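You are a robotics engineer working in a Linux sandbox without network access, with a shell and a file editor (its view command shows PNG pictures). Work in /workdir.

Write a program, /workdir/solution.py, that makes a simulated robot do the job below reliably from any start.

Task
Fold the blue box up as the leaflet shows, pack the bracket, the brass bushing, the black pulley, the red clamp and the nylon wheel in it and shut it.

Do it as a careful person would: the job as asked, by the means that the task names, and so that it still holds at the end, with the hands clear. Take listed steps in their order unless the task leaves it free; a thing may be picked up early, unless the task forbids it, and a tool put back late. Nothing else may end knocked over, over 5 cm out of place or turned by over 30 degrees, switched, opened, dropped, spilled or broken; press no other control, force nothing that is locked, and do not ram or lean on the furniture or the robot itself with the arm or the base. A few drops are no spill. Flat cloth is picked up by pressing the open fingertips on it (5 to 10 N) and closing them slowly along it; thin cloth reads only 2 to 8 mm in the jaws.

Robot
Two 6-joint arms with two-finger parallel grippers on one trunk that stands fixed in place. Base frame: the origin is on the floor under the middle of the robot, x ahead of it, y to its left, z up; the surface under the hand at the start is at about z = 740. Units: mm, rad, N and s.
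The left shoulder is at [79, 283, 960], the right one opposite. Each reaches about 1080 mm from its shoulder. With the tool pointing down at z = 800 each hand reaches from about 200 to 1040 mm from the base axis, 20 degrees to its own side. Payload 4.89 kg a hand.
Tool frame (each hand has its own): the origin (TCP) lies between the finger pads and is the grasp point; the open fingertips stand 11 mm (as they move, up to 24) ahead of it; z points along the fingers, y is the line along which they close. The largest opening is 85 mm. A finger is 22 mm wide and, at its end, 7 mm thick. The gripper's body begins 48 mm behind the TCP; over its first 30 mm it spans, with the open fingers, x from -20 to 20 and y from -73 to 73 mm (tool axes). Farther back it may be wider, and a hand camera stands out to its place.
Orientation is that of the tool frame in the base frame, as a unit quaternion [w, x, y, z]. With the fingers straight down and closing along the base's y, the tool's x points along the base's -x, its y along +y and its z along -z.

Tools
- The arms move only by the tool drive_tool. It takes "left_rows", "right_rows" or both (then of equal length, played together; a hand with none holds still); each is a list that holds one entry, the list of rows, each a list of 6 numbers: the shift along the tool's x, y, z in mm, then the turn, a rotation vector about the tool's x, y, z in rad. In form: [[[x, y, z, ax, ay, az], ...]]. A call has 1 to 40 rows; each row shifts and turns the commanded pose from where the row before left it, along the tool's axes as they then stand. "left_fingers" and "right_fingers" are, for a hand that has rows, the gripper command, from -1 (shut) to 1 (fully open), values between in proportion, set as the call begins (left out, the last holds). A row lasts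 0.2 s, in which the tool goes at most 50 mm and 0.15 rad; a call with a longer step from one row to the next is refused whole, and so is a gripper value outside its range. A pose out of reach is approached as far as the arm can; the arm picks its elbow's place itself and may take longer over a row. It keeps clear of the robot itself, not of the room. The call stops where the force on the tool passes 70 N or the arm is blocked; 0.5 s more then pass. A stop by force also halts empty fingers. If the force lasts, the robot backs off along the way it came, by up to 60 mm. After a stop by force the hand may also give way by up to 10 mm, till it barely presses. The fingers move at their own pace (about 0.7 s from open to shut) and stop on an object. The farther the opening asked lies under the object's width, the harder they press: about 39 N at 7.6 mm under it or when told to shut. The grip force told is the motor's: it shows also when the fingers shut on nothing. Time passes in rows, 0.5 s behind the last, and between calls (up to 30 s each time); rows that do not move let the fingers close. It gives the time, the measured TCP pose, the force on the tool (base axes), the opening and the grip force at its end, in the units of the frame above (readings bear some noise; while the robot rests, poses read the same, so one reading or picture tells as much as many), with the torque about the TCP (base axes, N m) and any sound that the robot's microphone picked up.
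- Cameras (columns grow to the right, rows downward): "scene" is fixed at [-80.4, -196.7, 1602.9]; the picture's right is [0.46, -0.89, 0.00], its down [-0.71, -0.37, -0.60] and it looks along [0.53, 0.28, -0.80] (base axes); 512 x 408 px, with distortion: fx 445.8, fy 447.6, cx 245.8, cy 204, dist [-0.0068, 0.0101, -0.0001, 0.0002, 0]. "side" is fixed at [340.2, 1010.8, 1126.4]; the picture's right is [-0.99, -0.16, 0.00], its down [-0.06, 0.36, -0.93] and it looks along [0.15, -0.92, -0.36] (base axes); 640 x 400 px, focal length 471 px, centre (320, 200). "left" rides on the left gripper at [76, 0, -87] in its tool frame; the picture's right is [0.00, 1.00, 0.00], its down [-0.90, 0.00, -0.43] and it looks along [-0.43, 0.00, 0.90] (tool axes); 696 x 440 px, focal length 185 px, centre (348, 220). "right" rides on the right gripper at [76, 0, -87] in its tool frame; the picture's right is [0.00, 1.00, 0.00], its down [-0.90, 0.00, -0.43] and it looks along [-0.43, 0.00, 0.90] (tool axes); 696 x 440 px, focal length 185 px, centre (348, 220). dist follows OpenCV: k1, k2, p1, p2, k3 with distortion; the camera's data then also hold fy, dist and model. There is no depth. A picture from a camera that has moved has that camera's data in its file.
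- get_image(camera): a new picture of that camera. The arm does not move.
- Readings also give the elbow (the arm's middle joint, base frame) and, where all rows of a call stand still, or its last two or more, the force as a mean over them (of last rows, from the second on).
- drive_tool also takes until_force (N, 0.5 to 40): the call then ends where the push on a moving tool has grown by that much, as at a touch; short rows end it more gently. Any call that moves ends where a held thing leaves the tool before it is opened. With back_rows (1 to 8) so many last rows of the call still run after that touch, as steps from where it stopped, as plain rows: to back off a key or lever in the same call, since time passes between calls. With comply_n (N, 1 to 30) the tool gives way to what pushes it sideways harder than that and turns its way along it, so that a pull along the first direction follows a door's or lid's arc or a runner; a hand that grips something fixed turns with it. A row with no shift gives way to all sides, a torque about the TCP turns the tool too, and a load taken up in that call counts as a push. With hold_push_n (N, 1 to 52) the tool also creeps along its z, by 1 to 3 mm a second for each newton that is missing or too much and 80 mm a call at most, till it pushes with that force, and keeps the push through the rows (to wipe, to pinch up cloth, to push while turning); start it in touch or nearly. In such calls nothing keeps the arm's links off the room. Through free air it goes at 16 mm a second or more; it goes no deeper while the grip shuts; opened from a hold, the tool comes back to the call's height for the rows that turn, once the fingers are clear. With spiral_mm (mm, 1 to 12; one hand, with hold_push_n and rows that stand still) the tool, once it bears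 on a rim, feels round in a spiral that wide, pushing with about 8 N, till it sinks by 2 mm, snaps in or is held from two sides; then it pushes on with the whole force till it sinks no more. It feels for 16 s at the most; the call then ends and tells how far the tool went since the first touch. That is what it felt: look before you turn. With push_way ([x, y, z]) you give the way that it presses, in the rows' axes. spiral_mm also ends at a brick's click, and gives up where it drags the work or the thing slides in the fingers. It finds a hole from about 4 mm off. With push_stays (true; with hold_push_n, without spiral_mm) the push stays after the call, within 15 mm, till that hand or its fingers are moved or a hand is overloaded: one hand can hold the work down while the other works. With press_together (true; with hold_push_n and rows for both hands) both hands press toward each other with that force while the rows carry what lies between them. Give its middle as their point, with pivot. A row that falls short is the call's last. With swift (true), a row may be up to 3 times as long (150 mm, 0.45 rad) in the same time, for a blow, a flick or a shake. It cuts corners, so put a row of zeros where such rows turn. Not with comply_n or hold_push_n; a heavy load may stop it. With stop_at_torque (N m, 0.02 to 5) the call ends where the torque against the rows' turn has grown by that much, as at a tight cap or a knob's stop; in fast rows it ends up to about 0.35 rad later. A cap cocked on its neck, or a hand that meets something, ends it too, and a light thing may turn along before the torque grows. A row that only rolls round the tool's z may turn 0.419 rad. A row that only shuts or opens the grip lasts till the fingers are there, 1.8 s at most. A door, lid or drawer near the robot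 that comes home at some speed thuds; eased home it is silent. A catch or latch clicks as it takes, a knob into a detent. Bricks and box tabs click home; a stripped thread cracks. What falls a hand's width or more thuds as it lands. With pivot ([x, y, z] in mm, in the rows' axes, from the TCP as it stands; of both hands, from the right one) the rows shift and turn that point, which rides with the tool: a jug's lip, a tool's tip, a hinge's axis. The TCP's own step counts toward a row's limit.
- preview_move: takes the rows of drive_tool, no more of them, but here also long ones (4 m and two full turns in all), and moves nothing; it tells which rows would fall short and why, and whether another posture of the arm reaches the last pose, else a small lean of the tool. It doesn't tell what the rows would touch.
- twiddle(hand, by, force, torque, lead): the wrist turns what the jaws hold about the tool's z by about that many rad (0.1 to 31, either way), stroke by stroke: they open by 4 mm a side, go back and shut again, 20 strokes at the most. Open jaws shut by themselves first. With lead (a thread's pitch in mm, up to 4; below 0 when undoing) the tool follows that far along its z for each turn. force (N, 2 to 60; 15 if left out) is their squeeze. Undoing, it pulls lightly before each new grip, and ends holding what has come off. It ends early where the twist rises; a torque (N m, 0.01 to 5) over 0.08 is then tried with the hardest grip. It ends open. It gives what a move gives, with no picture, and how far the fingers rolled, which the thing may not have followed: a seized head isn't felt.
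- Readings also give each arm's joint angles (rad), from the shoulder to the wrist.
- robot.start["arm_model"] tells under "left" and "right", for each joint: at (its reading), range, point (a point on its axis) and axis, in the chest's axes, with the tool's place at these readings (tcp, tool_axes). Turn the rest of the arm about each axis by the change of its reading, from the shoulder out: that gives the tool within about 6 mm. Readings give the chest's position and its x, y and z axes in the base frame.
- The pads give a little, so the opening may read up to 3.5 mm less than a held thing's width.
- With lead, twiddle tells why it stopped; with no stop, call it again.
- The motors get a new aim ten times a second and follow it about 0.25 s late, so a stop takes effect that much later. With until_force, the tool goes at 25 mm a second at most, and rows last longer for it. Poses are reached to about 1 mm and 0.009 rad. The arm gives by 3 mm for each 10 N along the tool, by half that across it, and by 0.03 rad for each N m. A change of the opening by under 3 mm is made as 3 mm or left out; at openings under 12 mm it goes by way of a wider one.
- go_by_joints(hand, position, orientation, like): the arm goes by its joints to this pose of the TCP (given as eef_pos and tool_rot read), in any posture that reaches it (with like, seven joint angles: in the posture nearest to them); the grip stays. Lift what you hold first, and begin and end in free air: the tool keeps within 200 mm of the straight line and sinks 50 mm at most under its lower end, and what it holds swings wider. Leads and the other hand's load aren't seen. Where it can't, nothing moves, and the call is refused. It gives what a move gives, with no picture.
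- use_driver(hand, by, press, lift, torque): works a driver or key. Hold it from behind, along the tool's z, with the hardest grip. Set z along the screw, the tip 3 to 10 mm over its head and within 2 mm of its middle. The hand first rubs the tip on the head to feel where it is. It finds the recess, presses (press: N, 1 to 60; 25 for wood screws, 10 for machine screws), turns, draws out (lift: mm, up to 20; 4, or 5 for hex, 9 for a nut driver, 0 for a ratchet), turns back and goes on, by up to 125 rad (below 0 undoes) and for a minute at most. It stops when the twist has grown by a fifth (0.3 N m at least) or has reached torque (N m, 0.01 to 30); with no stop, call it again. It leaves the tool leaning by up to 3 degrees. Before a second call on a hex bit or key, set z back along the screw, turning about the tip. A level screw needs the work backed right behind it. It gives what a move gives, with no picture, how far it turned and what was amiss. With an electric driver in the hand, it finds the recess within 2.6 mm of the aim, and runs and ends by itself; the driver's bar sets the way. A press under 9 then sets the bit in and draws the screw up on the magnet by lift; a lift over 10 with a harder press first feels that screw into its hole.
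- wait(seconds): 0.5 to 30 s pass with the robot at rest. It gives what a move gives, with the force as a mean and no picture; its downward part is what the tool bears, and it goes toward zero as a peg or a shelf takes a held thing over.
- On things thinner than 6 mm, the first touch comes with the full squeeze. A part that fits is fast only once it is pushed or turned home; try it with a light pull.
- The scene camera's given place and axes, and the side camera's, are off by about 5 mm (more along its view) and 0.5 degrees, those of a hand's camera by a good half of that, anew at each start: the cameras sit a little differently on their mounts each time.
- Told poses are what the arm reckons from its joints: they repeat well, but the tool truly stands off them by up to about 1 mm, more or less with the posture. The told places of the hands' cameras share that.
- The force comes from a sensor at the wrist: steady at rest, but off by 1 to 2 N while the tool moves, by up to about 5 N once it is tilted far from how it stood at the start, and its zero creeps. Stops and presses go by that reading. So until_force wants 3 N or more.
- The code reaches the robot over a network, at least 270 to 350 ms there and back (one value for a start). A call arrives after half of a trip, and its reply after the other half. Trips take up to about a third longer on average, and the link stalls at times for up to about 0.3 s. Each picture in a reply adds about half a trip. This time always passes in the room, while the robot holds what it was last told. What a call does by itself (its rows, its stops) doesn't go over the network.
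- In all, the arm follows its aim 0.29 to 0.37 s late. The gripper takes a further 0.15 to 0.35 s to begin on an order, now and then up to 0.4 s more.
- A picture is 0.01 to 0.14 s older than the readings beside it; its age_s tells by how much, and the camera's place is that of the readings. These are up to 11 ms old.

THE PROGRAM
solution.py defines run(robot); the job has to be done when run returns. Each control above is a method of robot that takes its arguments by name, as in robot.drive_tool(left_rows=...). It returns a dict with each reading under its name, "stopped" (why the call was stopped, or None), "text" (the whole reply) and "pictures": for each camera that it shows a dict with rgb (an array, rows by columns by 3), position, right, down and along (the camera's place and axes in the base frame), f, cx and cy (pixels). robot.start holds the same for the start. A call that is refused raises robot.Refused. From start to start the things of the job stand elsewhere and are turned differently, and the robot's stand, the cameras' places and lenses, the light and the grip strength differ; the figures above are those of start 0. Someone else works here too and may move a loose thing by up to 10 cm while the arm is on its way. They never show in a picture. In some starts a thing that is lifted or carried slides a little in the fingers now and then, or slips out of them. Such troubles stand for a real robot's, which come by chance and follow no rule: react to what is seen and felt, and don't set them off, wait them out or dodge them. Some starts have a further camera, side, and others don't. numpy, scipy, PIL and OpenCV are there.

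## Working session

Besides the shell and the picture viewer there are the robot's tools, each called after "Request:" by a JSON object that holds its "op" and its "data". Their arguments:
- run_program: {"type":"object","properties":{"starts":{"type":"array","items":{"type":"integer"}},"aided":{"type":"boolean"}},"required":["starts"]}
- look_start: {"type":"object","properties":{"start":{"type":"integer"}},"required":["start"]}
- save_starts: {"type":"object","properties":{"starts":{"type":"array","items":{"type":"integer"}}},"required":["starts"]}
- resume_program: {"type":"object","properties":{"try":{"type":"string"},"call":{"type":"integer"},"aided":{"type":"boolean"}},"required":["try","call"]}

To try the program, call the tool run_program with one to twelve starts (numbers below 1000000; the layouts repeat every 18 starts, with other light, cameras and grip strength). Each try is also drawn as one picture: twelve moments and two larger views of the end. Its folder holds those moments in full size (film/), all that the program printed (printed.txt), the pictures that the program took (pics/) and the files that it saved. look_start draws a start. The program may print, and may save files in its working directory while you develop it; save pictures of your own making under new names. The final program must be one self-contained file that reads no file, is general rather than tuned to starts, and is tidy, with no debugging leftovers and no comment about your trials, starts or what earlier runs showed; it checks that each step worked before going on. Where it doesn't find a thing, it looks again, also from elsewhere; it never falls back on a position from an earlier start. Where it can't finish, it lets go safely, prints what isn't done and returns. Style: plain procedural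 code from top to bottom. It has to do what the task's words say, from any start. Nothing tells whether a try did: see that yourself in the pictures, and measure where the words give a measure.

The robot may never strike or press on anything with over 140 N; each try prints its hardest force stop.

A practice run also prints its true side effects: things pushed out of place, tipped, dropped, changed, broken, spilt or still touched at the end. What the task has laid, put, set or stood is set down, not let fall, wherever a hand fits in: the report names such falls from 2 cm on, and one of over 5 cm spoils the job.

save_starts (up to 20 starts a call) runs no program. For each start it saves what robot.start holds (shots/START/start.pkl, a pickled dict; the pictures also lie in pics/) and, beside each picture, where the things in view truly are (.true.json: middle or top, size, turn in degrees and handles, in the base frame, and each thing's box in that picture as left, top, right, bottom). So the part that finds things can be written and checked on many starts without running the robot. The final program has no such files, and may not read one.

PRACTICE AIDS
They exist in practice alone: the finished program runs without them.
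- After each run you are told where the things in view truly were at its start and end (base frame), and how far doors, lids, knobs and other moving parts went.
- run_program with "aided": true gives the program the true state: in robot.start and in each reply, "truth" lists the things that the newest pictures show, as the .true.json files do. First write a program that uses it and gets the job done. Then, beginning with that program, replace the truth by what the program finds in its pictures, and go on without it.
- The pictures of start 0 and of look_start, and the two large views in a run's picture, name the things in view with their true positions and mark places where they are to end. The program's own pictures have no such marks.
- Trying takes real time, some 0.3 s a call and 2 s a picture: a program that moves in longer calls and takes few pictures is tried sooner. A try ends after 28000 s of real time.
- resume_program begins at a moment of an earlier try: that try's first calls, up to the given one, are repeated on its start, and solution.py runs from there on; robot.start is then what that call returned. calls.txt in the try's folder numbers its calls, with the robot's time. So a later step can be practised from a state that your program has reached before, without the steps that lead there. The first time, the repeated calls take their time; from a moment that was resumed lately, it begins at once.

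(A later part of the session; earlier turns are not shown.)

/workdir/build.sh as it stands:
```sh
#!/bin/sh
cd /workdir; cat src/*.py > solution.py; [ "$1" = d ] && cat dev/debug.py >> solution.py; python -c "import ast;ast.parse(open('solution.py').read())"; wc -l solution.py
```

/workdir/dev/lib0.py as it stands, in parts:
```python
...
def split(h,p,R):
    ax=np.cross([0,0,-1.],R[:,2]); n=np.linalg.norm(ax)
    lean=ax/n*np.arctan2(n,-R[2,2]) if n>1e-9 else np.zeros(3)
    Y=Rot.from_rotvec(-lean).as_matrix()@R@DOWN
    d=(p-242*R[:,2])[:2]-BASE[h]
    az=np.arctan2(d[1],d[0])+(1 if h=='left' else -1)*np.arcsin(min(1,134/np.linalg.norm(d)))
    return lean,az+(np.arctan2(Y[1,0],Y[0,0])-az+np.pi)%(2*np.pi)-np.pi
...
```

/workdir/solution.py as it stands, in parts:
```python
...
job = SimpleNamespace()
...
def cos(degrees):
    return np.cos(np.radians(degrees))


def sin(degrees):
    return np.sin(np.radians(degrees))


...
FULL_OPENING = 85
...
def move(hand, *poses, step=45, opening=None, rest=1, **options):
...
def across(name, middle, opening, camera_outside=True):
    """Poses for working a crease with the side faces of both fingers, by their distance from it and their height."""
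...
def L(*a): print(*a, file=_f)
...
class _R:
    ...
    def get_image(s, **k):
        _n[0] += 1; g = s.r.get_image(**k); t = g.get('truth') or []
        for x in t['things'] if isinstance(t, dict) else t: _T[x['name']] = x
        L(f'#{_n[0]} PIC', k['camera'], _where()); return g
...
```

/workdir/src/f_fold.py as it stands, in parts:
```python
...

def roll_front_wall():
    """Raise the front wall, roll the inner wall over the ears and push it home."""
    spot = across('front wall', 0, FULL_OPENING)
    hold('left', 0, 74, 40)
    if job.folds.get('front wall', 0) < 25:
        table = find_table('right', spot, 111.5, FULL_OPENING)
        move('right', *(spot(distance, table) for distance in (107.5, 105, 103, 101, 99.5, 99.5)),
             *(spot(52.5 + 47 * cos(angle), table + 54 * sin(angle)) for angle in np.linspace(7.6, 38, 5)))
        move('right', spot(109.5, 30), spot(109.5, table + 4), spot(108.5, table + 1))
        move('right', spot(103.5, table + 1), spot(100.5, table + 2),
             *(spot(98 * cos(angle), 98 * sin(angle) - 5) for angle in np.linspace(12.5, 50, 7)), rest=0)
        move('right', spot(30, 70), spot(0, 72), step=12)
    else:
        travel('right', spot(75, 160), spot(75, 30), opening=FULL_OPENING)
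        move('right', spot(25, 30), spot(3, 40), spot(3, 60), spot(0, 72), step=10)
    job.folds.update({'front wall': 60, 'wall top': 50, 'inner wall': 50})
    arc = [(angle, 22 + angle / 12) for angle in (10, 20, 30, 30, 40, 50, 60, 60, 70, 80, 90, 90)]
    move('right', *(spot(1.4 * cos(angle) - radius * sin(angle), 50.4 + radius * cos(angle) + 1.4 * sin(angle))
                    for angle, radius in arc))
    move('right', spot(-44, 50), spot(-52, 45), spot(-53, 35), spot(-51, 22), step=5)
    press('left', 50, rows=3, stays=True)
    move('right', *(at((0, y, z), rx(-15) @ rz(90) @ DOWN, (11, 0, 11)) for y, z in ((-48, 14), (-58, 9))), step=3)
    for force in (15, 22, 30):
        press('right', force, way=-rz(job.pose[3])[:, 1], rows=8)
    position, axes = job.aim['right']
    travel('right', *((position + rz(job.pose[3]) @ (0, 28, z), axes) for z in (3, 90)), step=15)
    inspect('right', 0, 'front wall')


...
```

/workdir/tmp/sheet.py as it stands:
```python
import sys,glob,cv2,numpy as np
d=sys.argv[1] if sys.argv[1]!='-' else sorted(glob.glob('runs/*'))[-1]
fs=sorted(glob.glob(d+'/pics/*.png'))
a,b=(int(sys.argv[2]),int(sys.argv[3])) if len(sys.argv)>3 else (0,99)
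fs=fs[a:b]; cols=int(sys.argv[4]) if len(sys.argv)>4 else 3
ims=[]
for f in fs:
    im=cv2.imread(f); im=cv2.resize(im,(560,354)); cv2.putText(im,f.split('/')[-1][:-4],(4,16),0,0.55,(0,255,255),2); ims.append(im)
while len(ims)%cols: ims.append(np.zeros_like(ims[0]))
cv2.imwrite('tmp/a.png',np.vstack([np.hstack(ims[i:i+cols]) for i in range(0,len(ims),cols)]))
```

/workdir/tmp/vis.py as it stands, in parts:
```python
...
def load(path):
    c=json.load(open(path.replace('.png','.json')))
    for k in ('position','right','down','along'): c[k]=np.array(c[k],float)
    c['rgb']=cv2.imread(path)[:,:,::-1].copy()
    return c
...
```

View /workdir/runs/050_start0/film.png

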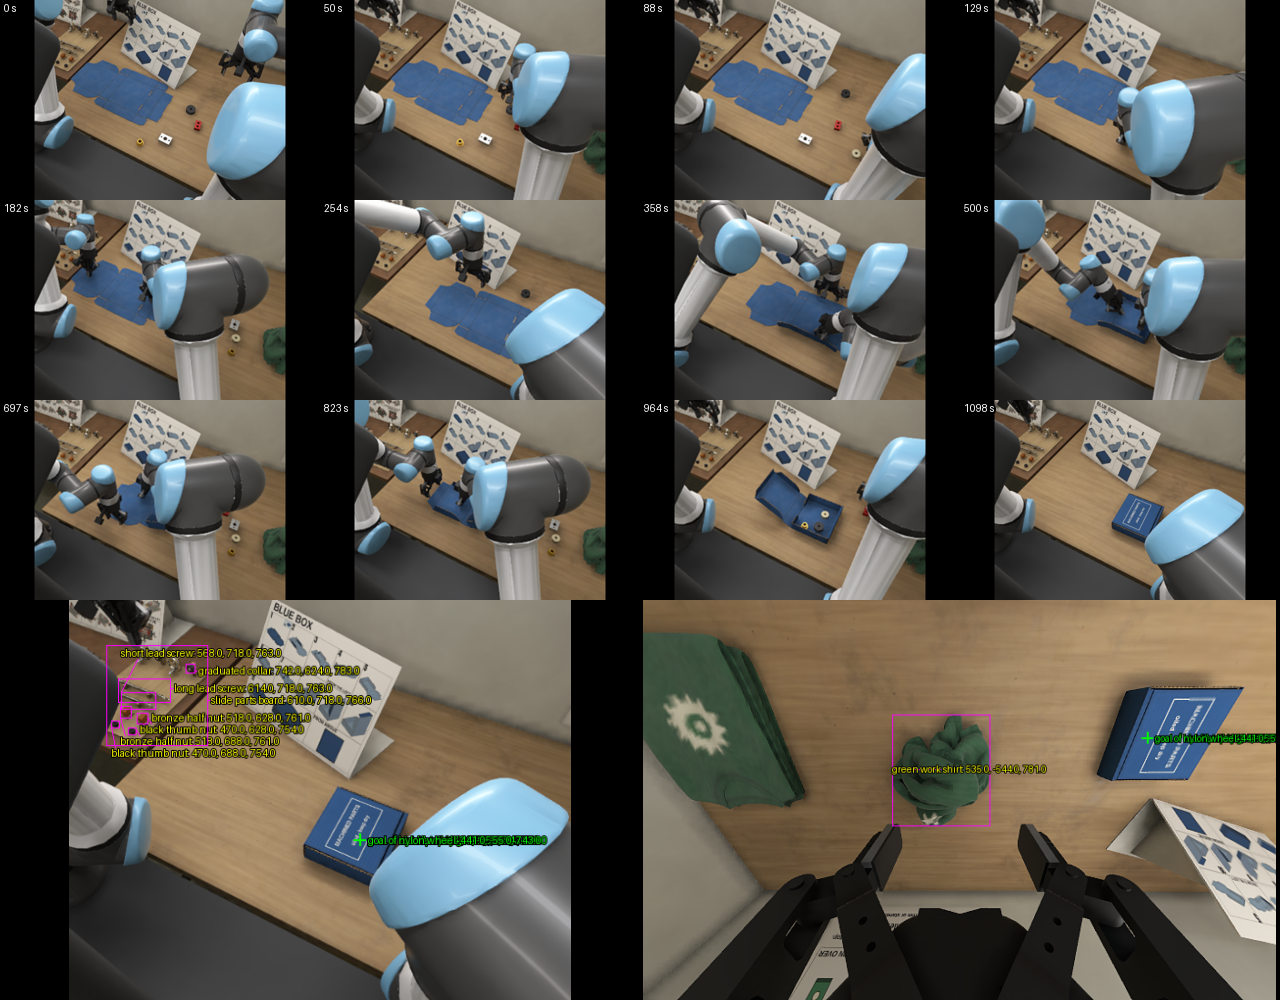

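```bash
cd /workdir; for s in 0 4; do echo "--- $s"; awk '/== STEP 4/{p=1} /== STEP 5/{p=0} p' runs/050_start$s/log.txt | grep -vE "survey>|park" | sed 's/lock_front_wall/lfw/; s/roll_front_wall/roll/' | cut -c1-170; done
```

```text
--- 0
== STEP 4 locking the front wall after call 174
#176 469s lfw>roll>hold L [-1.3 64.2 33.9] F [ 0.7 -0.1  0.3] w 0.0   
#177 471s lfw>roll>hold>descend L [-0.3 64.7 11.7] F [ 0.8 -0.3  0.5] w 0.0   
#178 474s lfw>roll>hold>press L [-0.1 64.6  8.4] F [-4.2  3.  39.5] w 0.0   
#179 478s lfw>roll>find_table R [  -0.9 -208.6   29.7] F [ 0.6  0.2 -0.5] w 85.2   
#180 480s lfw>roll>find_table>descend R [  -0.6 -208.7    3.8] F [ 0.4  0.1 -0.9] w 85.2   
#181 483s lfw>roll>find_table>press R [  -0.2 -208.5    0.3] F [ 0.5 -0.3  4.4] w 85.2   
#182 486s lfw>roll R [  -0.8 -190.    34.7] F [ -0.  -11.7   3.4] w 85.2   
#183 488s lfw>roll R [  -0.3 -206.     1. ] F [ 0.7 -0.2  0. ] w 85.2   
#184 491s lfw>roll R [  -0.7 -161.1   70.2] F [-0.3 -2.2 -0.1] w 85.2   
#185 493s lfw>roll R [ -0.3 -97.7  72.6] F [-0.4 -2.4 -0.5] w 85.2   
#186 497s lfw>roll R [ -0.2 -68.4  54.1] F [ 0.3 -3.6  5.7] w 85.2   
#187 500s lfw>roll R [  0.3 -45.1  24.5] F [0.  1.7 4.5] w 85.9   
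#188 502s lfw>roll>press L [ 0.5 65.2  8.2] F [-6.1  3.2 50.2] w 0.0   
#189 505s lfw>roll R [ -0.2 -46.6   6.9] F [0.5 2.9 1.7] w 85.2   
#190 508s lfw>roll>press R [ -0.2 -52.3   7.4] F [ 2.4 13.   0.2] w 85.2   
#191 511s lfw>roll>press R [  0.  -56.1   7.6] F [ 2.4 15.6  0.4] w 85.2   
#192 513s lfw>roll>press R [  0.1 -68.6   8.4] F [ 1.1 16.4  3.6] w 85.6   
#193 517s lfw>roll R [ -0.5 -46.3  95.7] F [ 1.  -0.7 -0.7] w 85.2   
#194 519s lfw>roll>inspect>rise R [  0.2 -34.2 142.6] F [ 0.3 -0.2 -0.5] w 85.2   
#197 530s lfw>roll>inspect>look R [ 55.5  -1.4 204.4] F [ 0.8  0.6 -1.2] w 85.2   
#198 PIC right lfw>roll>inspect>look
== inspect right front wall [90.0] [436.4 -47.1 739.7   0. ] err [ 0.4 -0.1  0. ] true rbe=-13 rs=90 lbe=-11 rfe=90 fw=90 wt=70 iw=108 lfe=90 ls=90
#199 534s lfw R [  0.5 -82.8  61.5] F [0.3 0.9 0.1] w 0.0   
#200 537s lfw>press R [ -0.  -83.1  54. ] F [-1.8 -0.6  8.3] w 0.0   
#201 539s lfw>press R [  0.1 -83.1  53.6] F [-5.8 -3.  27.1] w 0.0   
#202 541s lfw>rise R [ -0.5 -82.8 100.2] F [ 1.  -0.3 -0.9] w 0.0   
#203 543s lfw R [-49.9 -82.8  61.8] F [ 1.2  0.6 -0.2] w 0.0   
#204 545s lfw>press R [-49.7 -82.7  54.1] F [-0.8 -0.3  8.7] w 0.0   
#205 547s lfw>press R [-49.6 -82.7  53.7] F [-4.6 -2.9 27.7] w 0.0   
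#206 549s lfw>rise R [-50.1 -83.  100.5] F [ 1.   0.5 -0.4] w 0.0   
#207 551s lfw R [ 50.3 -83.3  60.6] F [ 0.   0.3 -0.5] w 0.0   
#208 554s lfw>press R [ 50.5 -83.2  54.1] F [-1.6 -0.3  8.6] w 0.0   
#209 556s lfw>press R [ 50.6 -83.3  53.7] F [-3.3 -1.2 28.1] w 0.0   
#210 557s lfw>rise R [ 49.7 -83.   99.4] F [ 0.8  0.7 -1.6] w 0.0   
#211 559s lfw>inspect>rise R [ 49.8 -82.7 130.3] F [ 0.5  0.2 -0.7] w 0.0   
#212 562s lfw>inspect>look R [ 56.2  -0.3 203.7] F [ 0.8  0.4 -0.8] w 85.2   
#213 PIC right lfw>inspect>look
== inspect right front wall left side right side [89.0, 91.0, 90.0] [436.6 -46.7 739.7   0. ] err [ 0.6 -0.7  0. ] true rbe=-13 rs=90 lbe=-11 rfe=90 fw=90 wt=70 iw=107 lf
--- 4
== STEP 4 locking the front wall after call 172
#174 481s lfw>roll>hold L [-1.1 65.2 34.2] F [ 0.2  0.3 -1.1] w 0.0   
#175 483s lfw>roll>hold>descend L [ 0.3 64.3 10.7] F [-0.3  0.9  0. ] w 0.0   
#176 486s lfw>roll>hold>press L [ 0.5 64.4  8.1] F [-9.2  2.7 41.4] w 0.0   
#177 490s lfw>roll>find_table R [  -0.7 -208.    31.6] F [-0.5 -0.5 -0.6] w 85.2   
#178 493s lfw>roll>find_table>descend R [  -0.4 -209.     4.2] F [-0.2 -0.5 -0.8] w 85.2   
#179 495s lfw>roll>find_table>press R [   0.4 -208.3   -0. ] F [ 0.3 -1.4  4.4] w 85.2   
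#180 498s lfw>roll R [   0.  -191.3   34.6] F [  0.9 -11.2   3.3] w 85.2   
#181 500s lfw>roll R [   0.  -205.8    0.6] F [-0.3 -0.5  0.1] w 85.2   
#182 503s lfw>roll R [  -0.1 -161.2   69.8] F [ 0.7 -2.6 -0.4] w 85.2   
#183 505s lfw>roll R [  0.1 -97.9  72.2] F [-0.8 -2.3  1.6] w 85.2   
#184 509s lfw>roll R [  0.2 -68.3  54.6] F [ 0.3 -3.2  3.9] w 85.2   
#185 512s lfw>roll R [  2.2 -48.8  48.9] F [-6.1 -8.1 50.7] w 86.4   
#186 514s withdraw>rise R [ -0.  -47.4 187. ] F [-0.4 -0.8 -0.2] w 85.2   
#187 516s withdraw>rise R [ -0.1 -47.4 213.1] F [-0.4 -0.6 -0.8] w 85.2   
#188 518s withdraw>rise L [  0.9 175.3 183.5] F [-0.3  1.1 -0.8] w 0.0   
== survey [652.4  85.9 739.4  19.9] err [-0.6 -0.1 -0.1] true rbe=-13 rs=87 rfe=93 fw=51 wt=41 lbe=-10 ls=86 lfe=96 iw=8 {'red clamp': array([ 829. , -191.5,  -68. ]), 'b
== STEP 4 locking the front wall after call 204
#205 566s lfw>roll>hold L [-0.8 64.7 33.7] F [-0.3  0.6 -0.3] w 0.0   
#206 568s lfw>roll>hold>descend L [-0.4 64.8 11.6] F [-0.4  1.   0.1] w 0.0   
#207 570s lfw>roll>hold>press L [-0.2 64.8  8.1] F [-8.4  2.7 38.7] w 0.0   
#208 576s lfw>roll R [  -1.  -172.9   29.9] F [-0.  -0.4 -0.5] w 85.2   
#209 579s lfw>roll R [ -0.6 -98.1  71.5] F [-0.1 -0.7 -0.5] w 85.2   
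#210 583s lfw>roll R [ -0.6 -69.8  53.7] F [-1.2 -4.5  5.2] w 85.2   
#211 586s lfw>roll R [ -1.1 -46.2  23.3] F [0.3 1.5 4.6] w 85.2   
#212 588s lfw>roll>press L [ 0.4 64.7  7.9] F [-8.   3.6 50.2] w 0.0   
#213 591s lfw>roll R [ -1.4 -46.5   5.9] F [0.4 4.3 1.9] w 85.2   
#214 594s lfw>roll>press R [ -1.7 -54.3   6.2] F [ 1.4 12.7  2.9] w 85.7   
#215 596s lfw>roll>press R [ -1.4 -58.5   6.4] F [ 1.7 17.1  2. ] w 85.7   
#216 599s lfw>roll>press R [ -2.  -72.8   7.1] F [ 1.  19.5  2.8] w 85.7   
#217 602s lfw>roll R [ -0.8 -53.1  95. ] F [ 0.1 -0.4 -0.9] w 85.2   
#218 604s lfw>roll>inspect>rise R [ -1.1 -40.4 142.7] F [-0.  -0.4 -0.8] w 85.2  click, click 
#221 614s lfw>roll>inspect>look R [ 55.8   0.2 203.4] F [ 0.1 -0.5 -0.3] w 85.2   
#222 PIC right lfw>roll>inspect>look
== inspect right front wall [89.0] [654.4  85.3 739.4  19.8] err [-0.6 -0.7 -0.2] true rbe=-13 rs=90 rfe=90 fw=90 wt=80 lbe=-10 ls=90 lfe=90 iw=99
#223 618s lfw R [ -0.7 -83.3  61.8] F [ 0.  -0.5 -0.3] w 0.0   
#224 621s lfw>press R [ -0.3 -82.8  52.7] F [-2.1 -0.8  7. ] w 0.0   
#225 623s lfw>press R [ -0.4 -82.5  51.5] F [-9.2 -0.3 29.4] w 0.0   
#226 624s lfw>rise R [ -0.7 -82.8  95.2] F [-0.5 -0.6 -1. ] w 0.0   
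#227 626s lfw>inspect>rise R [ -0.4 -82.8 130.7] F [-0.  -0.6 -1.4] w 0.0   
#228 630s lfw>inspect>look R [ 56.5   0.2 203.3] F [ 0.  -0.9 -0.4] w 85.2   
#229 PIC right lfw>inspect>look
== inspect right front wall left side right side [88.0, 91.0, 92.0] [654.9  85.8 739.4  19.8] err [-1.1 -0.2 -0.2] true rbe=-13 rs=90 rfe=90 fw=89 wt=92 lbe=-10 ls=90 lfe
```

```bash
cd /workdir; for s in 6; do echo "--- $s"; awk '/== STEP 4/{p=1} /== STEP 5/{p=0} p' runs/050_start$s/log.txt | grep -vE "survey>|park" | sed 's/lock_front_wall/lfw/; s/roll_front_wall/roll/' | cut -c1-170; done;  awk '/== STEP 7/{p=1} /== STEP 8/{p=0} p' runs/050_start6/log.txt | grep -vE "survey>|park" | cut -c1-170; grep -c click runs/050*/log.txt runs/038*/log.txt
```

```text
--- 6
== STEP 4 locking the front wall after call 163
#165 432s lfw>roll>hold L [ 1.2 64.6 33.4] F [-0.  -0.6  0.1] w 0.0   
#166 434s lfw>roll>hold>descend L [ 0.9 64.5 10.4] F [ 0.2 -0.6  0.8] w 0.0   
#167 436s lfw>roll>hold>press L [ 1.3 64.8  7.8] F [-8.  -5.9 40.9] w 0.0   
#168 441s lfw>roll>find_table R [   0.3 -209.1   30.5] F [-1.   0.5  0.8] w 84.8   
#169 444s lfw>roll>find_table>descend R [   0.5 -209.     5. ] F [-0.5  0.4  0.6] w 84.8   
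#170 446s lfw>roll>find_table>press R [   0.4 -208.5    0.1] F [ 0.  -0.7  2.6] w 85.2   
#171 449s lfw>roll R [   0.1 -190.1   33.8] F [ 0.2 -9.   3.8] w 85.2   
#172 451s lfw>roll R [   0.5 -205.9    1.1] F [-0.2  0.6  0.9] w 84.8   
#173 454s lfw>roll R [   0.4 -161.5   70.4] F [-0.7 -3.1  1.7] w 84.8   
#174 456s lfw>roll R [  0.5 -97.7  72.6] F [-0.3 -2.1  2.1] w 85.2   
#175 460s lfw>roll R [  0.5 -68.7  55.6] F [-0.1 -5.7  8.6] w 85.6   
#176 463s lfw>roll R [  1.  -46.5  50.5] F [ -4.3 -14.9  59.3] w 87.1   
#177 465s withdraw>rise R [ -0.2 -47.1 156.4] F [-0.2  0.1  0.3] w 84.8 stopped in row 4 (right hand): the held thing left the tool; the commanded pose is now the measure
#178 466s withdraw>rise R [ -0.2 -47.5 213.6] F [-0.4  0.8  0.3] w 84.8   
#179 469s withdraw>rise L [  0.6 175.8 186.3] F [-0.1 -1.3 -0.7] w 0.0   
== survey [533.2 140.4 739.5 -28.7] err [0.2 0.4 0.3] true ls=87 lbe=-12 lfe=85 fw=51 wt=36 rs=86 iw=13 rfe=94 rbe=-9 {'red clamp': array([651.5, -77. ,   4. ]), 'brass b
== STEP 4 locking the front wall after call 195
#196 520s lfw>roll>hold L [ 0.7 64.6 32.5] F [-0.7 -0.5 -0.4] w 0.0   
#197 522s lfw>roll>hold>descend L [ 0.8 64.8 11. ] F [ 0.3 -0.3 -0.2] w 0.0   
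#198 524s lfw>roll>hold>press L [ 0.8 64.8  7.9] F [-7.8 -5.9 40.8] w 0.0   
#199 529s lfw>roll R [  -0.1 -173.9   30.5] F [-0.8  0.8  0.9] w 84.8   
#200 533s lfw>roll R [ -0.3 -96.7  71.3] F [-0.6 -0.6  0.6] w 84.8   
#201 536s lfw>roll R [ -0.1 -68.3  54.5] F [-0.1 -3.4  7.7] w 85.6   
#202 540s lfw>roll R [ -0.5 -45.5  24.3] F [0.  2.1 5.8] w 85.2   
#203 541s lfw>roll>press L [ 1.7 65.5  7.7] F [-5.9 -6.7 51.6] w 0.0   
#204 544s lfw>roll R [ -0.4 -45.6   6.6] F [-0.9  3.6  1.9] w 85.2   
#205 547s lfw>roll>press R [ -0.9 -52.3   6.2] F [-1.9 13.1 -0.2] w 85.2   
#206 550s lfw>roll>press R [ -0.5 -57.    7.1] F [ 0.1 17.4  0.4] w 85.2   
#207 552s lfw>roll>press R [ -0.4 -68.9   7.8] F [-0.8 20.6  0.7] w 85.6   
#208 555s lfw>roll R [  0.3 -48.4  95.8] F [-0.1  0.5  0.7] w 84.8   
#209 557s lfw>roll>inspect>rise R [ -0.3 -36.1 143. ] F [-0.8  0.5  0.6] w 84.8   
#212 568s lfw>roll>inspect>look R [ 55.8  -1.  203.4] F [-0.5  0.2  0.6] w 84.8   
#213 PIC right lfw>roll>inspect>look
== inspect right front wall [90.0] [535.  141.3 739.5 -28.8] err [0.  0.3 0.2] true ls=90 lbe=-12 lfe=90 fw=90 wt=80 rs=90 iw=99 rfe=90 rbe=-9
#214 573s lfw R [ -0.3 -83.5  61.4] F [-0.6  0.2  0.6] w 0.0   
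#215 575s lfw>press R [ -0.5 -83.2  52.5] F [-1.7 -0.7  8.6] w 0.0  click, click 
#216 577s lfw>press R [ -0.4 -82.6  51.3] F [-4.  -4.3 28.9] w 0.0   
#217 579s lfw>rise R [ -0.6 -84.2  97.5] F [-0.6  0.2  0.1] w 0.0   
#218 580s lfw>inspect>rise R [ -0.4 -83.8 129.9] F [-0.6  0.6  0.2] w 0.0   
#219 584s lfw>inspect>look R [ 56.    0.1 203. ] F [-0.9 -0.   0.2] w 85.2   
#220 PIC right lfw>inspect>look
== inspect right front wall left side right side [89.0, 91.0, 92.0] [535.2 141.1 739.5 -28.8] err [-0.8  0.1  0.2] true ls=90 lbe=-12 lfe=90 fw=89 wt=91 rs=90 iw=88 rfe=9
== STEP 7 folding the left wing after call 261
#262 704s crease>hold R [ 44.9 182.1  97. ] F [-0.7  0.4 -0.1] w 0.0   
#263 708s crease>hold R [ 44.7 199.8  16.4] F [-0.7  0.5  0. ] w 0.0   
#264 710s crease>hold>descend R [ 45.2 200.9   8.8] F [-0.4  0.3  0.1] w 0.0   
#265 712s crease>hold>press R [ 45.2 201.1   4.7] F [ -4.  -10.9  39.6] w 0.0   
#266 715s crease>lift_edge>find_table L [-144.1  234.8   31. ] F [-0.2  0.7  1.2] w 60.4   
#267 718s crease>lift_edge>find_table>descend L [-144.2  234.9    5.6] F [-0.5  1.4  1. ] w 60.4   
#268 720s crease>lift_edge>find_table>press L [-144.9  234.7    1.9] F [-0.1  0.8  1.1] w 60.4   
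#269 723s crease>lift_edge L [-126.   234.5   20.2] F [-0.1  1.   0.1] w 60.8   
#270 727s crease>lift_edge L [-114.   234.7   29.7] F [-0.2  1.4  0.8] w 60.4   
#271 730s crease L [-68.5 234.9  10.3] F [0.3 0.5 1.8] w 60.4   
#273 740s crease L [-123.1  234.8   80.9] F [ 0.2  0.7 -0.4] w 60.8   
#274 742s crease>rise L [-123.6  234.7  225.1] F [0.8 1.4 0.6] w 60.8   
#275 747s crease>rise R [ 44.7 172.1  86.4] F [-0.5  0.7  0. ] w 0.0   
#278 757s crease>inspect>look L [ 56.  120.9 226.7] F [-0.5  0.7  0.8] w 85.2   
#279 PIC left crease>inspect>look
== inspect left back wall left wing [-30.0, 0.0] [534.5 138.  739.5 -28.9] err [ -7.5 -12.    0.1] true ls=90 lbe=94 bw=31 lfe=90 fw=89 wt=90 rs=90 iw=89 rfe=90 rbe=92
#281 766s crease>hold R [ 44.8 200.5  30.3] F [-0.4  0.3  0. ] w 0.0   
#282 768s crease>hold>descend R [ 44.9 200.6   8.7] F [-0.3  0.8  0.1] w 0.0   
#283 771s crease>hold>press R [ 44.7 200.7   4.8] F [ -4.2 -11.5  39.4] w 0.0   
#284 774s crease>lift_edge>find_table L [-144.8  234.6   30.8] F [-0.1  1.7  0.9] w 60.4   
#285 777s crease>lift_edge>find_table>descend L [-145.   234.4    5.4] F [-0.5  1.9  1.8] w 60.4   
#286 779s crease>lift_edge>find_table>press L [-144.6  233.7    2.5] F [-0.   1.1  0.8] w 60.4   
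#287 781s withdraw>rise R [ 45.7 148.4 175.4] F [-0.8  0.6  0. ] w 0.0   
#288 784s withdraw>rise L [-145.2  235.   205.2] F [ 0.1  1.4 -0.1] w 60.4   
== survey [536.1 138.7 739.5 -28.8] err [ -5.9 -11.3   0.2] true ls=90 lbe=93 bw=31 lfe=90 fw=89 wt=90 rs=90 iw=89 rfe=90 rbe=92 {'red clamp': array([652. , -76.5,   8. ]
== STEP 7 folding the left wing after call 304
#305 833s crease>hold R [ 43.3 199.8  29. ] F [-0.   0.7  0.5] w 0.0   
#306 836s crease>hold>descend R [ 44.8 200.9   8.4] F [0.3 0.4 0.4] w 0.0   
#307 838s crease>hold>press R [ 45.  201.1   4.6] F [-2.6 -7.8 38.8] w 0.0   
#308 841s crease>lift_edge>find_table L [-145.4  232.5   30.5] F [-0.   1.1  1.3] w 60.4   
#309 844s crease>lift_edge>find_table>descend L [-144.5  234.7    3.5] F [-0.1  1.6  1.8] w 60.4   
#310 846s crease>lift_edge>find_table>press L [-144.9  234.4    1. ] F [-0.4  1.1  1.3] w 60.4   
#311 850s crease>lift_edge L [-132.9  235.8   19.3] F [-19.5   4.4   4.2] w 60.8   
#312 853s crease>lift_edge L [-116.2  234.8   31.9] F [-8.2  1.7  5.8] w 60.4   
#313 856s crease L [-68.2 235.2  12.4] F [-0.3 -1.1  5.7] w 60.8   
#315 866s crease L [-123.5  234.9   80.1] F [ 0.1  0.9 -0.1] w 60.4   
#316 868s crease>rise L [-123.8  234.3  226. ] F [-0.1  0.8  0.5] w 60.4   
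#317 874s crease>rise R [ 45.6 172.4  86.6] F [0.2 0.3 0. ] w 0.0   
#320 883s crease>inspect>look L [ 56.4 121.2 204.7] F [-0.1  0.4  1. ] w 85.2   
#321 PIC left crease>inspect>look
== inspect left back wall left wing [-32.0, 96.0] [533.9 134.6 739.5 -28.9] err [ -7.1 -12.4   0.1] true ls=90 lbe=93 bw=31 lfe=90 fw=89 wt=90 rs=90 iw=89 rfe=90 rbe=92
runs/050_start0/log.txt:1
runs/050_start4/log.txt:1
runs/050_start6/log.txt:1
runs/050_start9/log.txt:1
runs/038_start1/log.txt:1
runs/038_start14/log.txt:1
```

```bash
cd /workdir; grep -B1 -A1 click runs/050_start0/log.txt runs/050_start9/log.txt runs/038*/log.txt | cut -c1-190; grep -E "==|SHORT|thud" runs/050_start9/log.txt | grep -vE "== (take|STEP)" | cut -c1-190; sed -n 160,190p runs/050_start4/calls.txt | cut -c1-100
```

```text
runs/050_start0/log.txt-#390 1029s shut_lid>lower_lid>hold>descend R [  0.4 -73.8  60.8] F [ 1.8  0.4 -1.5] w 0.0   
runs/050_start0/log.txt:#391 1031s shut_lid>lower_lid>hold>press R [  0.4 -73.7  57.7] F [-2.4  0.5 15.8] w 0.0  click, click 
runs/050_start0/log.txt-#392 1035s shut_lid>lower_lid L [  0.7 318.3  66.9] F [-0.2  0.4 -0.3] w 0.0   
--
runs/050_start9/log.txt-#210 563s lock_front_wall R [  0.3 -84.3  61.1] F [-0.2 -0.3  0.6] w 0.0   
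runs/050_start9/log.txt:#211 565s lock_front_wall>press R [  0.6 -83.6  52.6] F [-1.5 -1.1  9.6] w 0.0  click, click 
runs/050_start9/log.txt-#212 567s lock_front_wall>press R [  0.6 -82.8  51.3] F [-3.  -2.7 26.8] w 0.0   
--
runs/038_start1/log.txt-#346 866s lock_front_wall R [  0.3 -83.   61.5] F [0.3 0.  0.4] w 0.0   
runs/038_start1/log.txt:#347 868s lock_front_wall>press R [  0.3 -82.8  52.4] F [-1.4 -0.5  8.2] w 0.0  click, click 
runs/038_start1/log.txt-#348 870s lock_front_wall>press R [  0.2 -81.6  51.3] F [-6.1 -1.4 27.4] w 0.0   
--
runs/038_start14/log.txt-#320 813s lock_front_wall R [ -0.4 -82.9  61.3] F [ 0.  -0.2  0.7] w 0.0   
runs/038_start14/log.txt:#321 815s lock_front_wall>press R [ -0.6 -81.9  52.7] F [-1.7 -1.   9. ] w 0.0  click, click 
runs/038_start14/log.txt-#322 817s lock_front_wall>press R [ -0.6 -81.4  51.5] F [-5.  -3.2 28.5] w 0.0   
== survey [411.8 105.9 741.7   0.4] err [ 1.8 -0.1  0.4] true  {'red clamp': array([ 565. , -246.5,   60. ]), 'brass bushing': array([ 223.5, -126. ,    0. ]), 'black pulley': array([ 341., 
== slide_box goal [432.   80.  741.7 -21. ] [398.3  96.  740.2  -6.3] err [ 1.3 -2.  -0.3] true 
== slide_box goal [432.   80.  741.7 -21. ] [404.2  92.7 740.3  -8.7] err [ 1.2 -1.3  0.3] true 
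== slide_box goal [432.   80.  741.7 -21. ] [410.7  90.2 740.2 -11.3] err [ 1.7 -1.8 -0.3] true 
== slide_box goal [432.   80.  741.7 -21. ] [423.   85.6 740.5 -16.9] err [ 1.  -1.4  0.1] true 
== slide_box goal [432.   80.  741.7 -21. ] [426.6  83.3 740.2 -18.5] err [ 1.6 -1.7 -0.5] true 
== slide_box goal [432.   80.  741.7 -21. ] [429.4  82.  740.4 -19.8] err [ 1.4 -2.   0.2] true 
== calibrate [429.3  82.8 740.4 -19.6] err [ 1.3 -1.2  0.4] true  {'left': array([-1.5, -2.6, -1.7,  0. ,  0.4, -0.2,  0.3]), 'right': array([-0.8,  2.7,  1.9,  0.2,  0.1, -0.1, -0.1])}
== inspect left left side [86.0] [432.2  81.3 740.4 -19.5] err [ 1.2 -0.7  0.5] true lbe=-12 ls=87
== inspect left right side [86.0] [431.6  81.4 740.4 -19.1] err [ 0.6 -1.6 -0.1] true rbe=-11 rs=86 rfe=-11 lbe=-12 ls=87
== inspect right right front ear left front ear [101.0, 102.0] [435.3  81.8 740.4 -18.5] err [ 1.3 -1.2  0.5] true rbe=-11 rs=87 rfe=90 lfe=87 lbe=-12 ls=87
== inspect right front wall [91.0] [438.4  82.2 740.4 -18.4] err [ 1.4 -0.8  0.6] true rbe=-11 rs=90 rfe=90 fw=90 wt=80 iw=99 lfe=90 lbe=-12 ls=90
== inspect right front wall left side right side [90.0, 91.0, 92.0] [438.5  82.4 740.4 -18.4] err [ 1.5 -0.6  0.6] true rbe=-11 rs=90 rfe=90 fw=89 wt=91 iw=88 lfe=90 lbe=-12 ls=90
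== inspect left right back ear left back ear [95.0, 106.0] [438.   81.8 740.4 -18.5] err [-0.  -1.2  0.5] true rbe=94 rs=90 rfe=90 fw=89 wt=91 iw=88 lfe=90 lbe=93 ls=90
== inspect right back wall [0.0] [439.   81.9 740.4 -18.4] err [ 1.  -1.1  0.6] true rbe=94 rs=90 rfe=90 fw=89 wt=91 iw=88 lfe=90 lbe=93 ls=90
== inspect right back wall [34.0] [438.1  81.2 740.4 -18.2] err [ 1.1  0.2 -0.2] true rbe=94 bw=35 rs=90 rfe=90 fw=89 wt=90 iw=89 lfe=90 lbe=93 ls=90
== inspect left back wall left wing [27.0, 96.0] [438.2  78.4 740.4 -18.4] err [ 0.2 -0.6 -0.4] true rbe=93 bw=28 rs=90 rfe=90 fw=89 wt=90 iw=89 lfe=90 lbe=92 ls=90 llw=94
== inspect left back wall right wing [28.0, 97.0] [439.   75.7 740.4 -18. ] err [ 1.  -1.3 -0. ] true rlw=94 rbe=93 bw=29 rs=90 rfe=90 fw=89 wt=90 iw=89 lfe=90 lbe=92 ls=90 llw=94
== inspect left back wall flap [29.0, 67.0] [439.4  74.5 740.4 -17.9] err [ 1.4 -1.5  0.1] true rlw=94 rbe=93 lf=64 bw=29 rs=90 rfe=90 fw=89 wt=90 iw=89 lfe=90 lbe=92 ls=90 llw=94
== inspect right [] [439.6  75.  740.4 -18. ] err [ 1.6 -1.  -0. ] true rlw=94 rbe=93 lf=64 bw=29 rs=90 rfe=90 fw=89 wt=90 iw=89 lfe=90 lbe=92 ls=90 llw=94
== lid_angle 93.0 [438.5  69.7 740.4 -18.3] err [ 1.5 -2.3 -0.3] true rlw=94 l=93 rbe=89 lf=87 bw=29 rs=90 rfe=90 fw=89 wt=90 iw=89 lfe=90 lbe=89 ls=90 llw=94
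160 437.0 s drive_tool
161 439.2 s drive_tool
162 443.9 s drive_tool
163 445.9 s drive_tool
164 451.1 s drive_tool
165 454.9 s wait
166 458.0 s drive_tool
167 461.2 s drive_tool
168 462.8 s drive_tool
169 464.8 s drive_tool
170 468.4 s drive_tool
171 472.0 s drive_tool
172 472.3 s get_image
173 477.1 s drive_tool
174 481.3 s drive_tool
175 483.4 s drive_tool
176 485.6 s drive_tool
177 490.2 s drive_tool
178 492.6 s drive_tool
179 495.0 s drive_tool
180 498.4 s drive_tool
181 500.2 s drive_tool
182 503.0 s drive_tool
183 505.4 s drive_tool
184 509.0 s drive_tool
185 512.4 s drive_tool
186 514.4 s drive_tool
187 515.8 s drive_tool
188 518.0 s drive_tool
189 521.9 s drive_tool
190 525.5 s drive_tool
```

```bash
cd /workdir; cat > tmp/r.py <<'EOF'

def show(tag, cams=('right', 'left')):
    for c in cams: job.robot.get_image(camera=c)
    L('==', tag, ' '.join(f"{''.join(w[0] for w in k[9:].split())}={v['now']:.1f}" for k, v in _T.items() if k.startswith('blue box') and abs(v.get('now', 0)) > 1.5), _T['blue box']['centre'], _T['blue box']['yaw'])
def run(robot):
    job.__dict__.update(_pk.load(open('/workdir/runs/050_start4/snap_172.pkl', 'rb'))[1]); job.robot = _R(robot); job.reply = robot.start
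    spot = across('front wall', 0, FULL_OPENING)
    job.aim['right'] = spot(0, 72)
    show('start', ('right', 'left', 'scene'))
    arc = [(angle, 22 + angle / 12) for angle in (10, 20, 30, 30, 40, 50, 60, 60, 70, 80, 90, 90)]
    P = [spot(1.4 * cos(angle) - radius * sin(angle), 50.4 + radius * cos(angle) + 1.4 * sin(angle)) for angle, radius in arc]
    for k in range(3):
        move('right', *P[4 * k:4 * k + 4]); show(f'arc{k}')
    for p in ((-44, 50), (-52, 45), (-53, 40)):
        move('right', spot(*p), step=5); show(str(p))
EOF
./build.sh d; cat tmp/r.py >> solution.py
```

```text
1289 solution.py
```

Request:
{"op": "resume_program", "data": {"try": "050_start4", "call": 183, "aided": true}}

```text
start 4: the program ran to its end; ended at 523 s after 21 calls; force stops 0; side effects: parts box is still touched; parts box inner is still touched; picture: runs/051_start4/film.png
truly, at the start (base frame, mm): blue box middle [655.0, 92.0, 741.0], turned 50.0 degrees; bracket middle [892.0, -226.0, 749.0], turned 87.0 degrees; blue box inside top [653.0, 93.0, 743.0], turned 50.0 degrees; brass bushing middle [759.0, -152.0, 750.0], turned -108.0 degrees; black pulley middle [968.0, 106.0, 749.0], turned -72.0 degrees; red clamp middle [828.0, -190.0, 749.0], turned 113.0 degrees; nylon wheel middle [850.0, -56.0, 750.0], turned 55.0 degrees; blue box right back ear middle [644.0, 252.0, 741.0], turned to 0.0 degrees (shut 90.0, open 0.0); blue box right lid wing middle [554.0, 315.0, 741.0], turned to 0.0 degrees (shut 90.0, open 0.0); blue box back wall middle [569.0, 164.0, 741.0], turned to -0.0 degrees (shut 90.0, open 0.0); blue box lid middle [488.0, 232.0, 741.0], turned to 0.0 degrees (shut 90.0, open 0.0); blue box right side middle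 [729.0, 181.0, 741.0], turned to 0.0 degrees (shut 90.0, open 0.0); blue box lid flap middle [410.0, 297.0, 741.0], turned to 0.0 degrees (shut 90.0, open 0.0); blue box left lid wing middle [417.0, 153.0, 741.0], turned to 0.0 degrees (shut 90.0, open 0.0); blue box left back ear middle [495.0, 75.0, 741.0], turned to 0.0 degrees (shut 90.0, open 0.0); bronze half nut middle [453.0, 492.0, 761.0], turned -45.0 degrees
truly, at the end (base frame, mm): blue box middle [653.0, 84.0, 741.0], turned 20.0 degrees; bracket middle [892.0, -226.0, 749.0], turned 87.0 degrees; blue box inside top [653.0, 86.0, 743.0], turned 20.0 degrees; brass bushing middle [759.0, -152.0, 750.0], turned -108.0 degrees; black pulley middle [756.0, -205.0, 749.0], turned -102.0 degrees; red clamp middle [828.0, -190.0, 749.0], turned 113.0 degrees; nylon wheel middle [860.0, -95.0, 750.0], turned 56.0 degrees; blue box inner wall middle [672.0, 33.0, 789.0], turned to 15.5 degrees (shut 90.0, open 0.0); blue box wall top middle [681.0, 7.0, 791.0], turned to 80.0 degrees (shut 90.0, open 0.0); blue box back wall middle [615.0, 189.0, 742.0], turned to 0.5 degrees (shut 90.0, open 0.0); blue box front wall middle [683.0, 3.0, 766.0], turned to 91.3 degrees (shut 90.0, open 0.0); blue box left front ear middle [618.0, -7.0, 766.0], turned to 109.2 degrees (shut 90.0, open 0.0); blue box right front ear middle [739.0, 37.0, 766.0], turned to 108.3 degrees (shut 90.0, open 0.0); blue box left back ear middle [525.0, 155.0, 766.0], turned to -10.1 degrees (shut 90.0, open 0.0); blue box right back ear middle [708.0, 221.0, 766.0], turned to -12.7 degrees (shut 90.0, open 0.0); blue box left side middle [567.0, 53.0, 766.0], turned to 89.4 degrees (shut 90.0, open 0.0)
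truly, parts that move: blue box right back ear turns from 90 (shut) to 0 (open) degrees: 0 at the start, -27.7 to 0.1 on the way, -12.7 at the end; blue box right lid wing turns from 90 (shut) to 0 (open) degrees: 0 at the start, 0 to 0.3 on the way, 0.2 at the end; blue box back wall turns from 90 (shut) to 0 (open) degrees: -0 at the start, -0.1 to 0.5 on the way, 0.5 at the end; blue box lid turns from 90 (shut) to 0 (open) degrees: 0 at the start, -0.3 to 0.1 on the way, -0.2 at the end; blue box right side turns from 90 (shut) to 0 (open) degrees: 0 at the start, 0 to 146.1 on the way, 86.8 at the end; blue box lid flap turns from 90 (shut) to 0 (open) degrees: 0 at the start, 0 to 0.2 on the way, 0.2 at the end; blue box left lid wing turns from 90 (shut) to 0 (open) degrees: 0 at the start, 0 to 0.3 on the way, 0.3 at the end; blue box left back ear turns from 90 (shut) to 0 (open) degrees: 0 at the start, -23.9 to 0 on the way, -10.1 at the end
```

```bash
cd /workdir; grep -v PIC runs/051_start4/log.txt | cut -c1-200; ls runs/051_start4/pics/*.png | wc -l; python tmp/sheet.py runs/051_start4 -13 99 3
```

```text
== start iw=8.7 wt=13.0 fw=84.9 lfe=96.4 rfe=92.9 lbe=-10.1 rbe=-12.7 rs=87.2 [653.0, 84.0, 741.0] 20.0
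#4 509s  R [ -0.1 -88.2  71.7] F [ 0.2 -6.5 -1. ] w 85.2   
== arc0 iw=10.5 wt=17.4 fw=90.8 lfe=96.4 rfe=96.0 lbe=-10.1 rbe=-12.7 rs=87.1 [653.0, 84.0, 741.0] 20.0
#7 512s  R [  0.1 -77.1  67.2] F [-0.4 -6.8  2.4] w 85.2   
== arc1 iw=14.7 wt=40.3 fw=91.3 lfe=110.7 rfe=110.0 lbe=-10.1 rbe=-12.7 rs=86.8 [653.0, 84.0, 741.0] 20.0
#10 515s  R [ -0.  -68.   54.1] F [-0.1 -3.2  4.2] w 85.2   
== arc2 iw=14.7 wt=72.9 fw=91.2 lfe=110.0 rfe=109.4 lbe=-10.1 rbe=-12.7 rs=86.8 [653.0, 84.0, 741.0] 20.0
#13 517s  R [  0.6 -54.3  53.5] F [-0.1 -4.2  5.7] w 85.2   
== (-44, 50) iw=13.6 wt=75.2 fw=91.2 lfe=108.3 rfe=107.5 lbe=-10.1 rbe=-12.7 rs=86.8 ls=86.7 [653.0, 84.0, 741.0] 20.0
#16 520s  R [  0.9 -47.8  52.4] F [-1.1 -7.9 12.7] w 85.9   
== (-52, 45) iw=14.5 wt=76.4 fw=91.3 lfe=108.6 rfe=107.7 lbe=-10.1 rbe=-12.7 rs=86.8 ls=87.4 [653.0, 84.0, 741.0] 20.0
#19 522s  R [  1.1 -46.4  50.1] F [-2.2 -8.3 16.9] w 86.4   
== (-53, 40) iw=15.5 wt=79.8 fw=91.3 lfe=109.2 rfe=108.3 lbe=-10.1 rbe=-12.7 rs=86.8 ls=89.3 [653.0, 84.0, 741.0] 20.0
15
```

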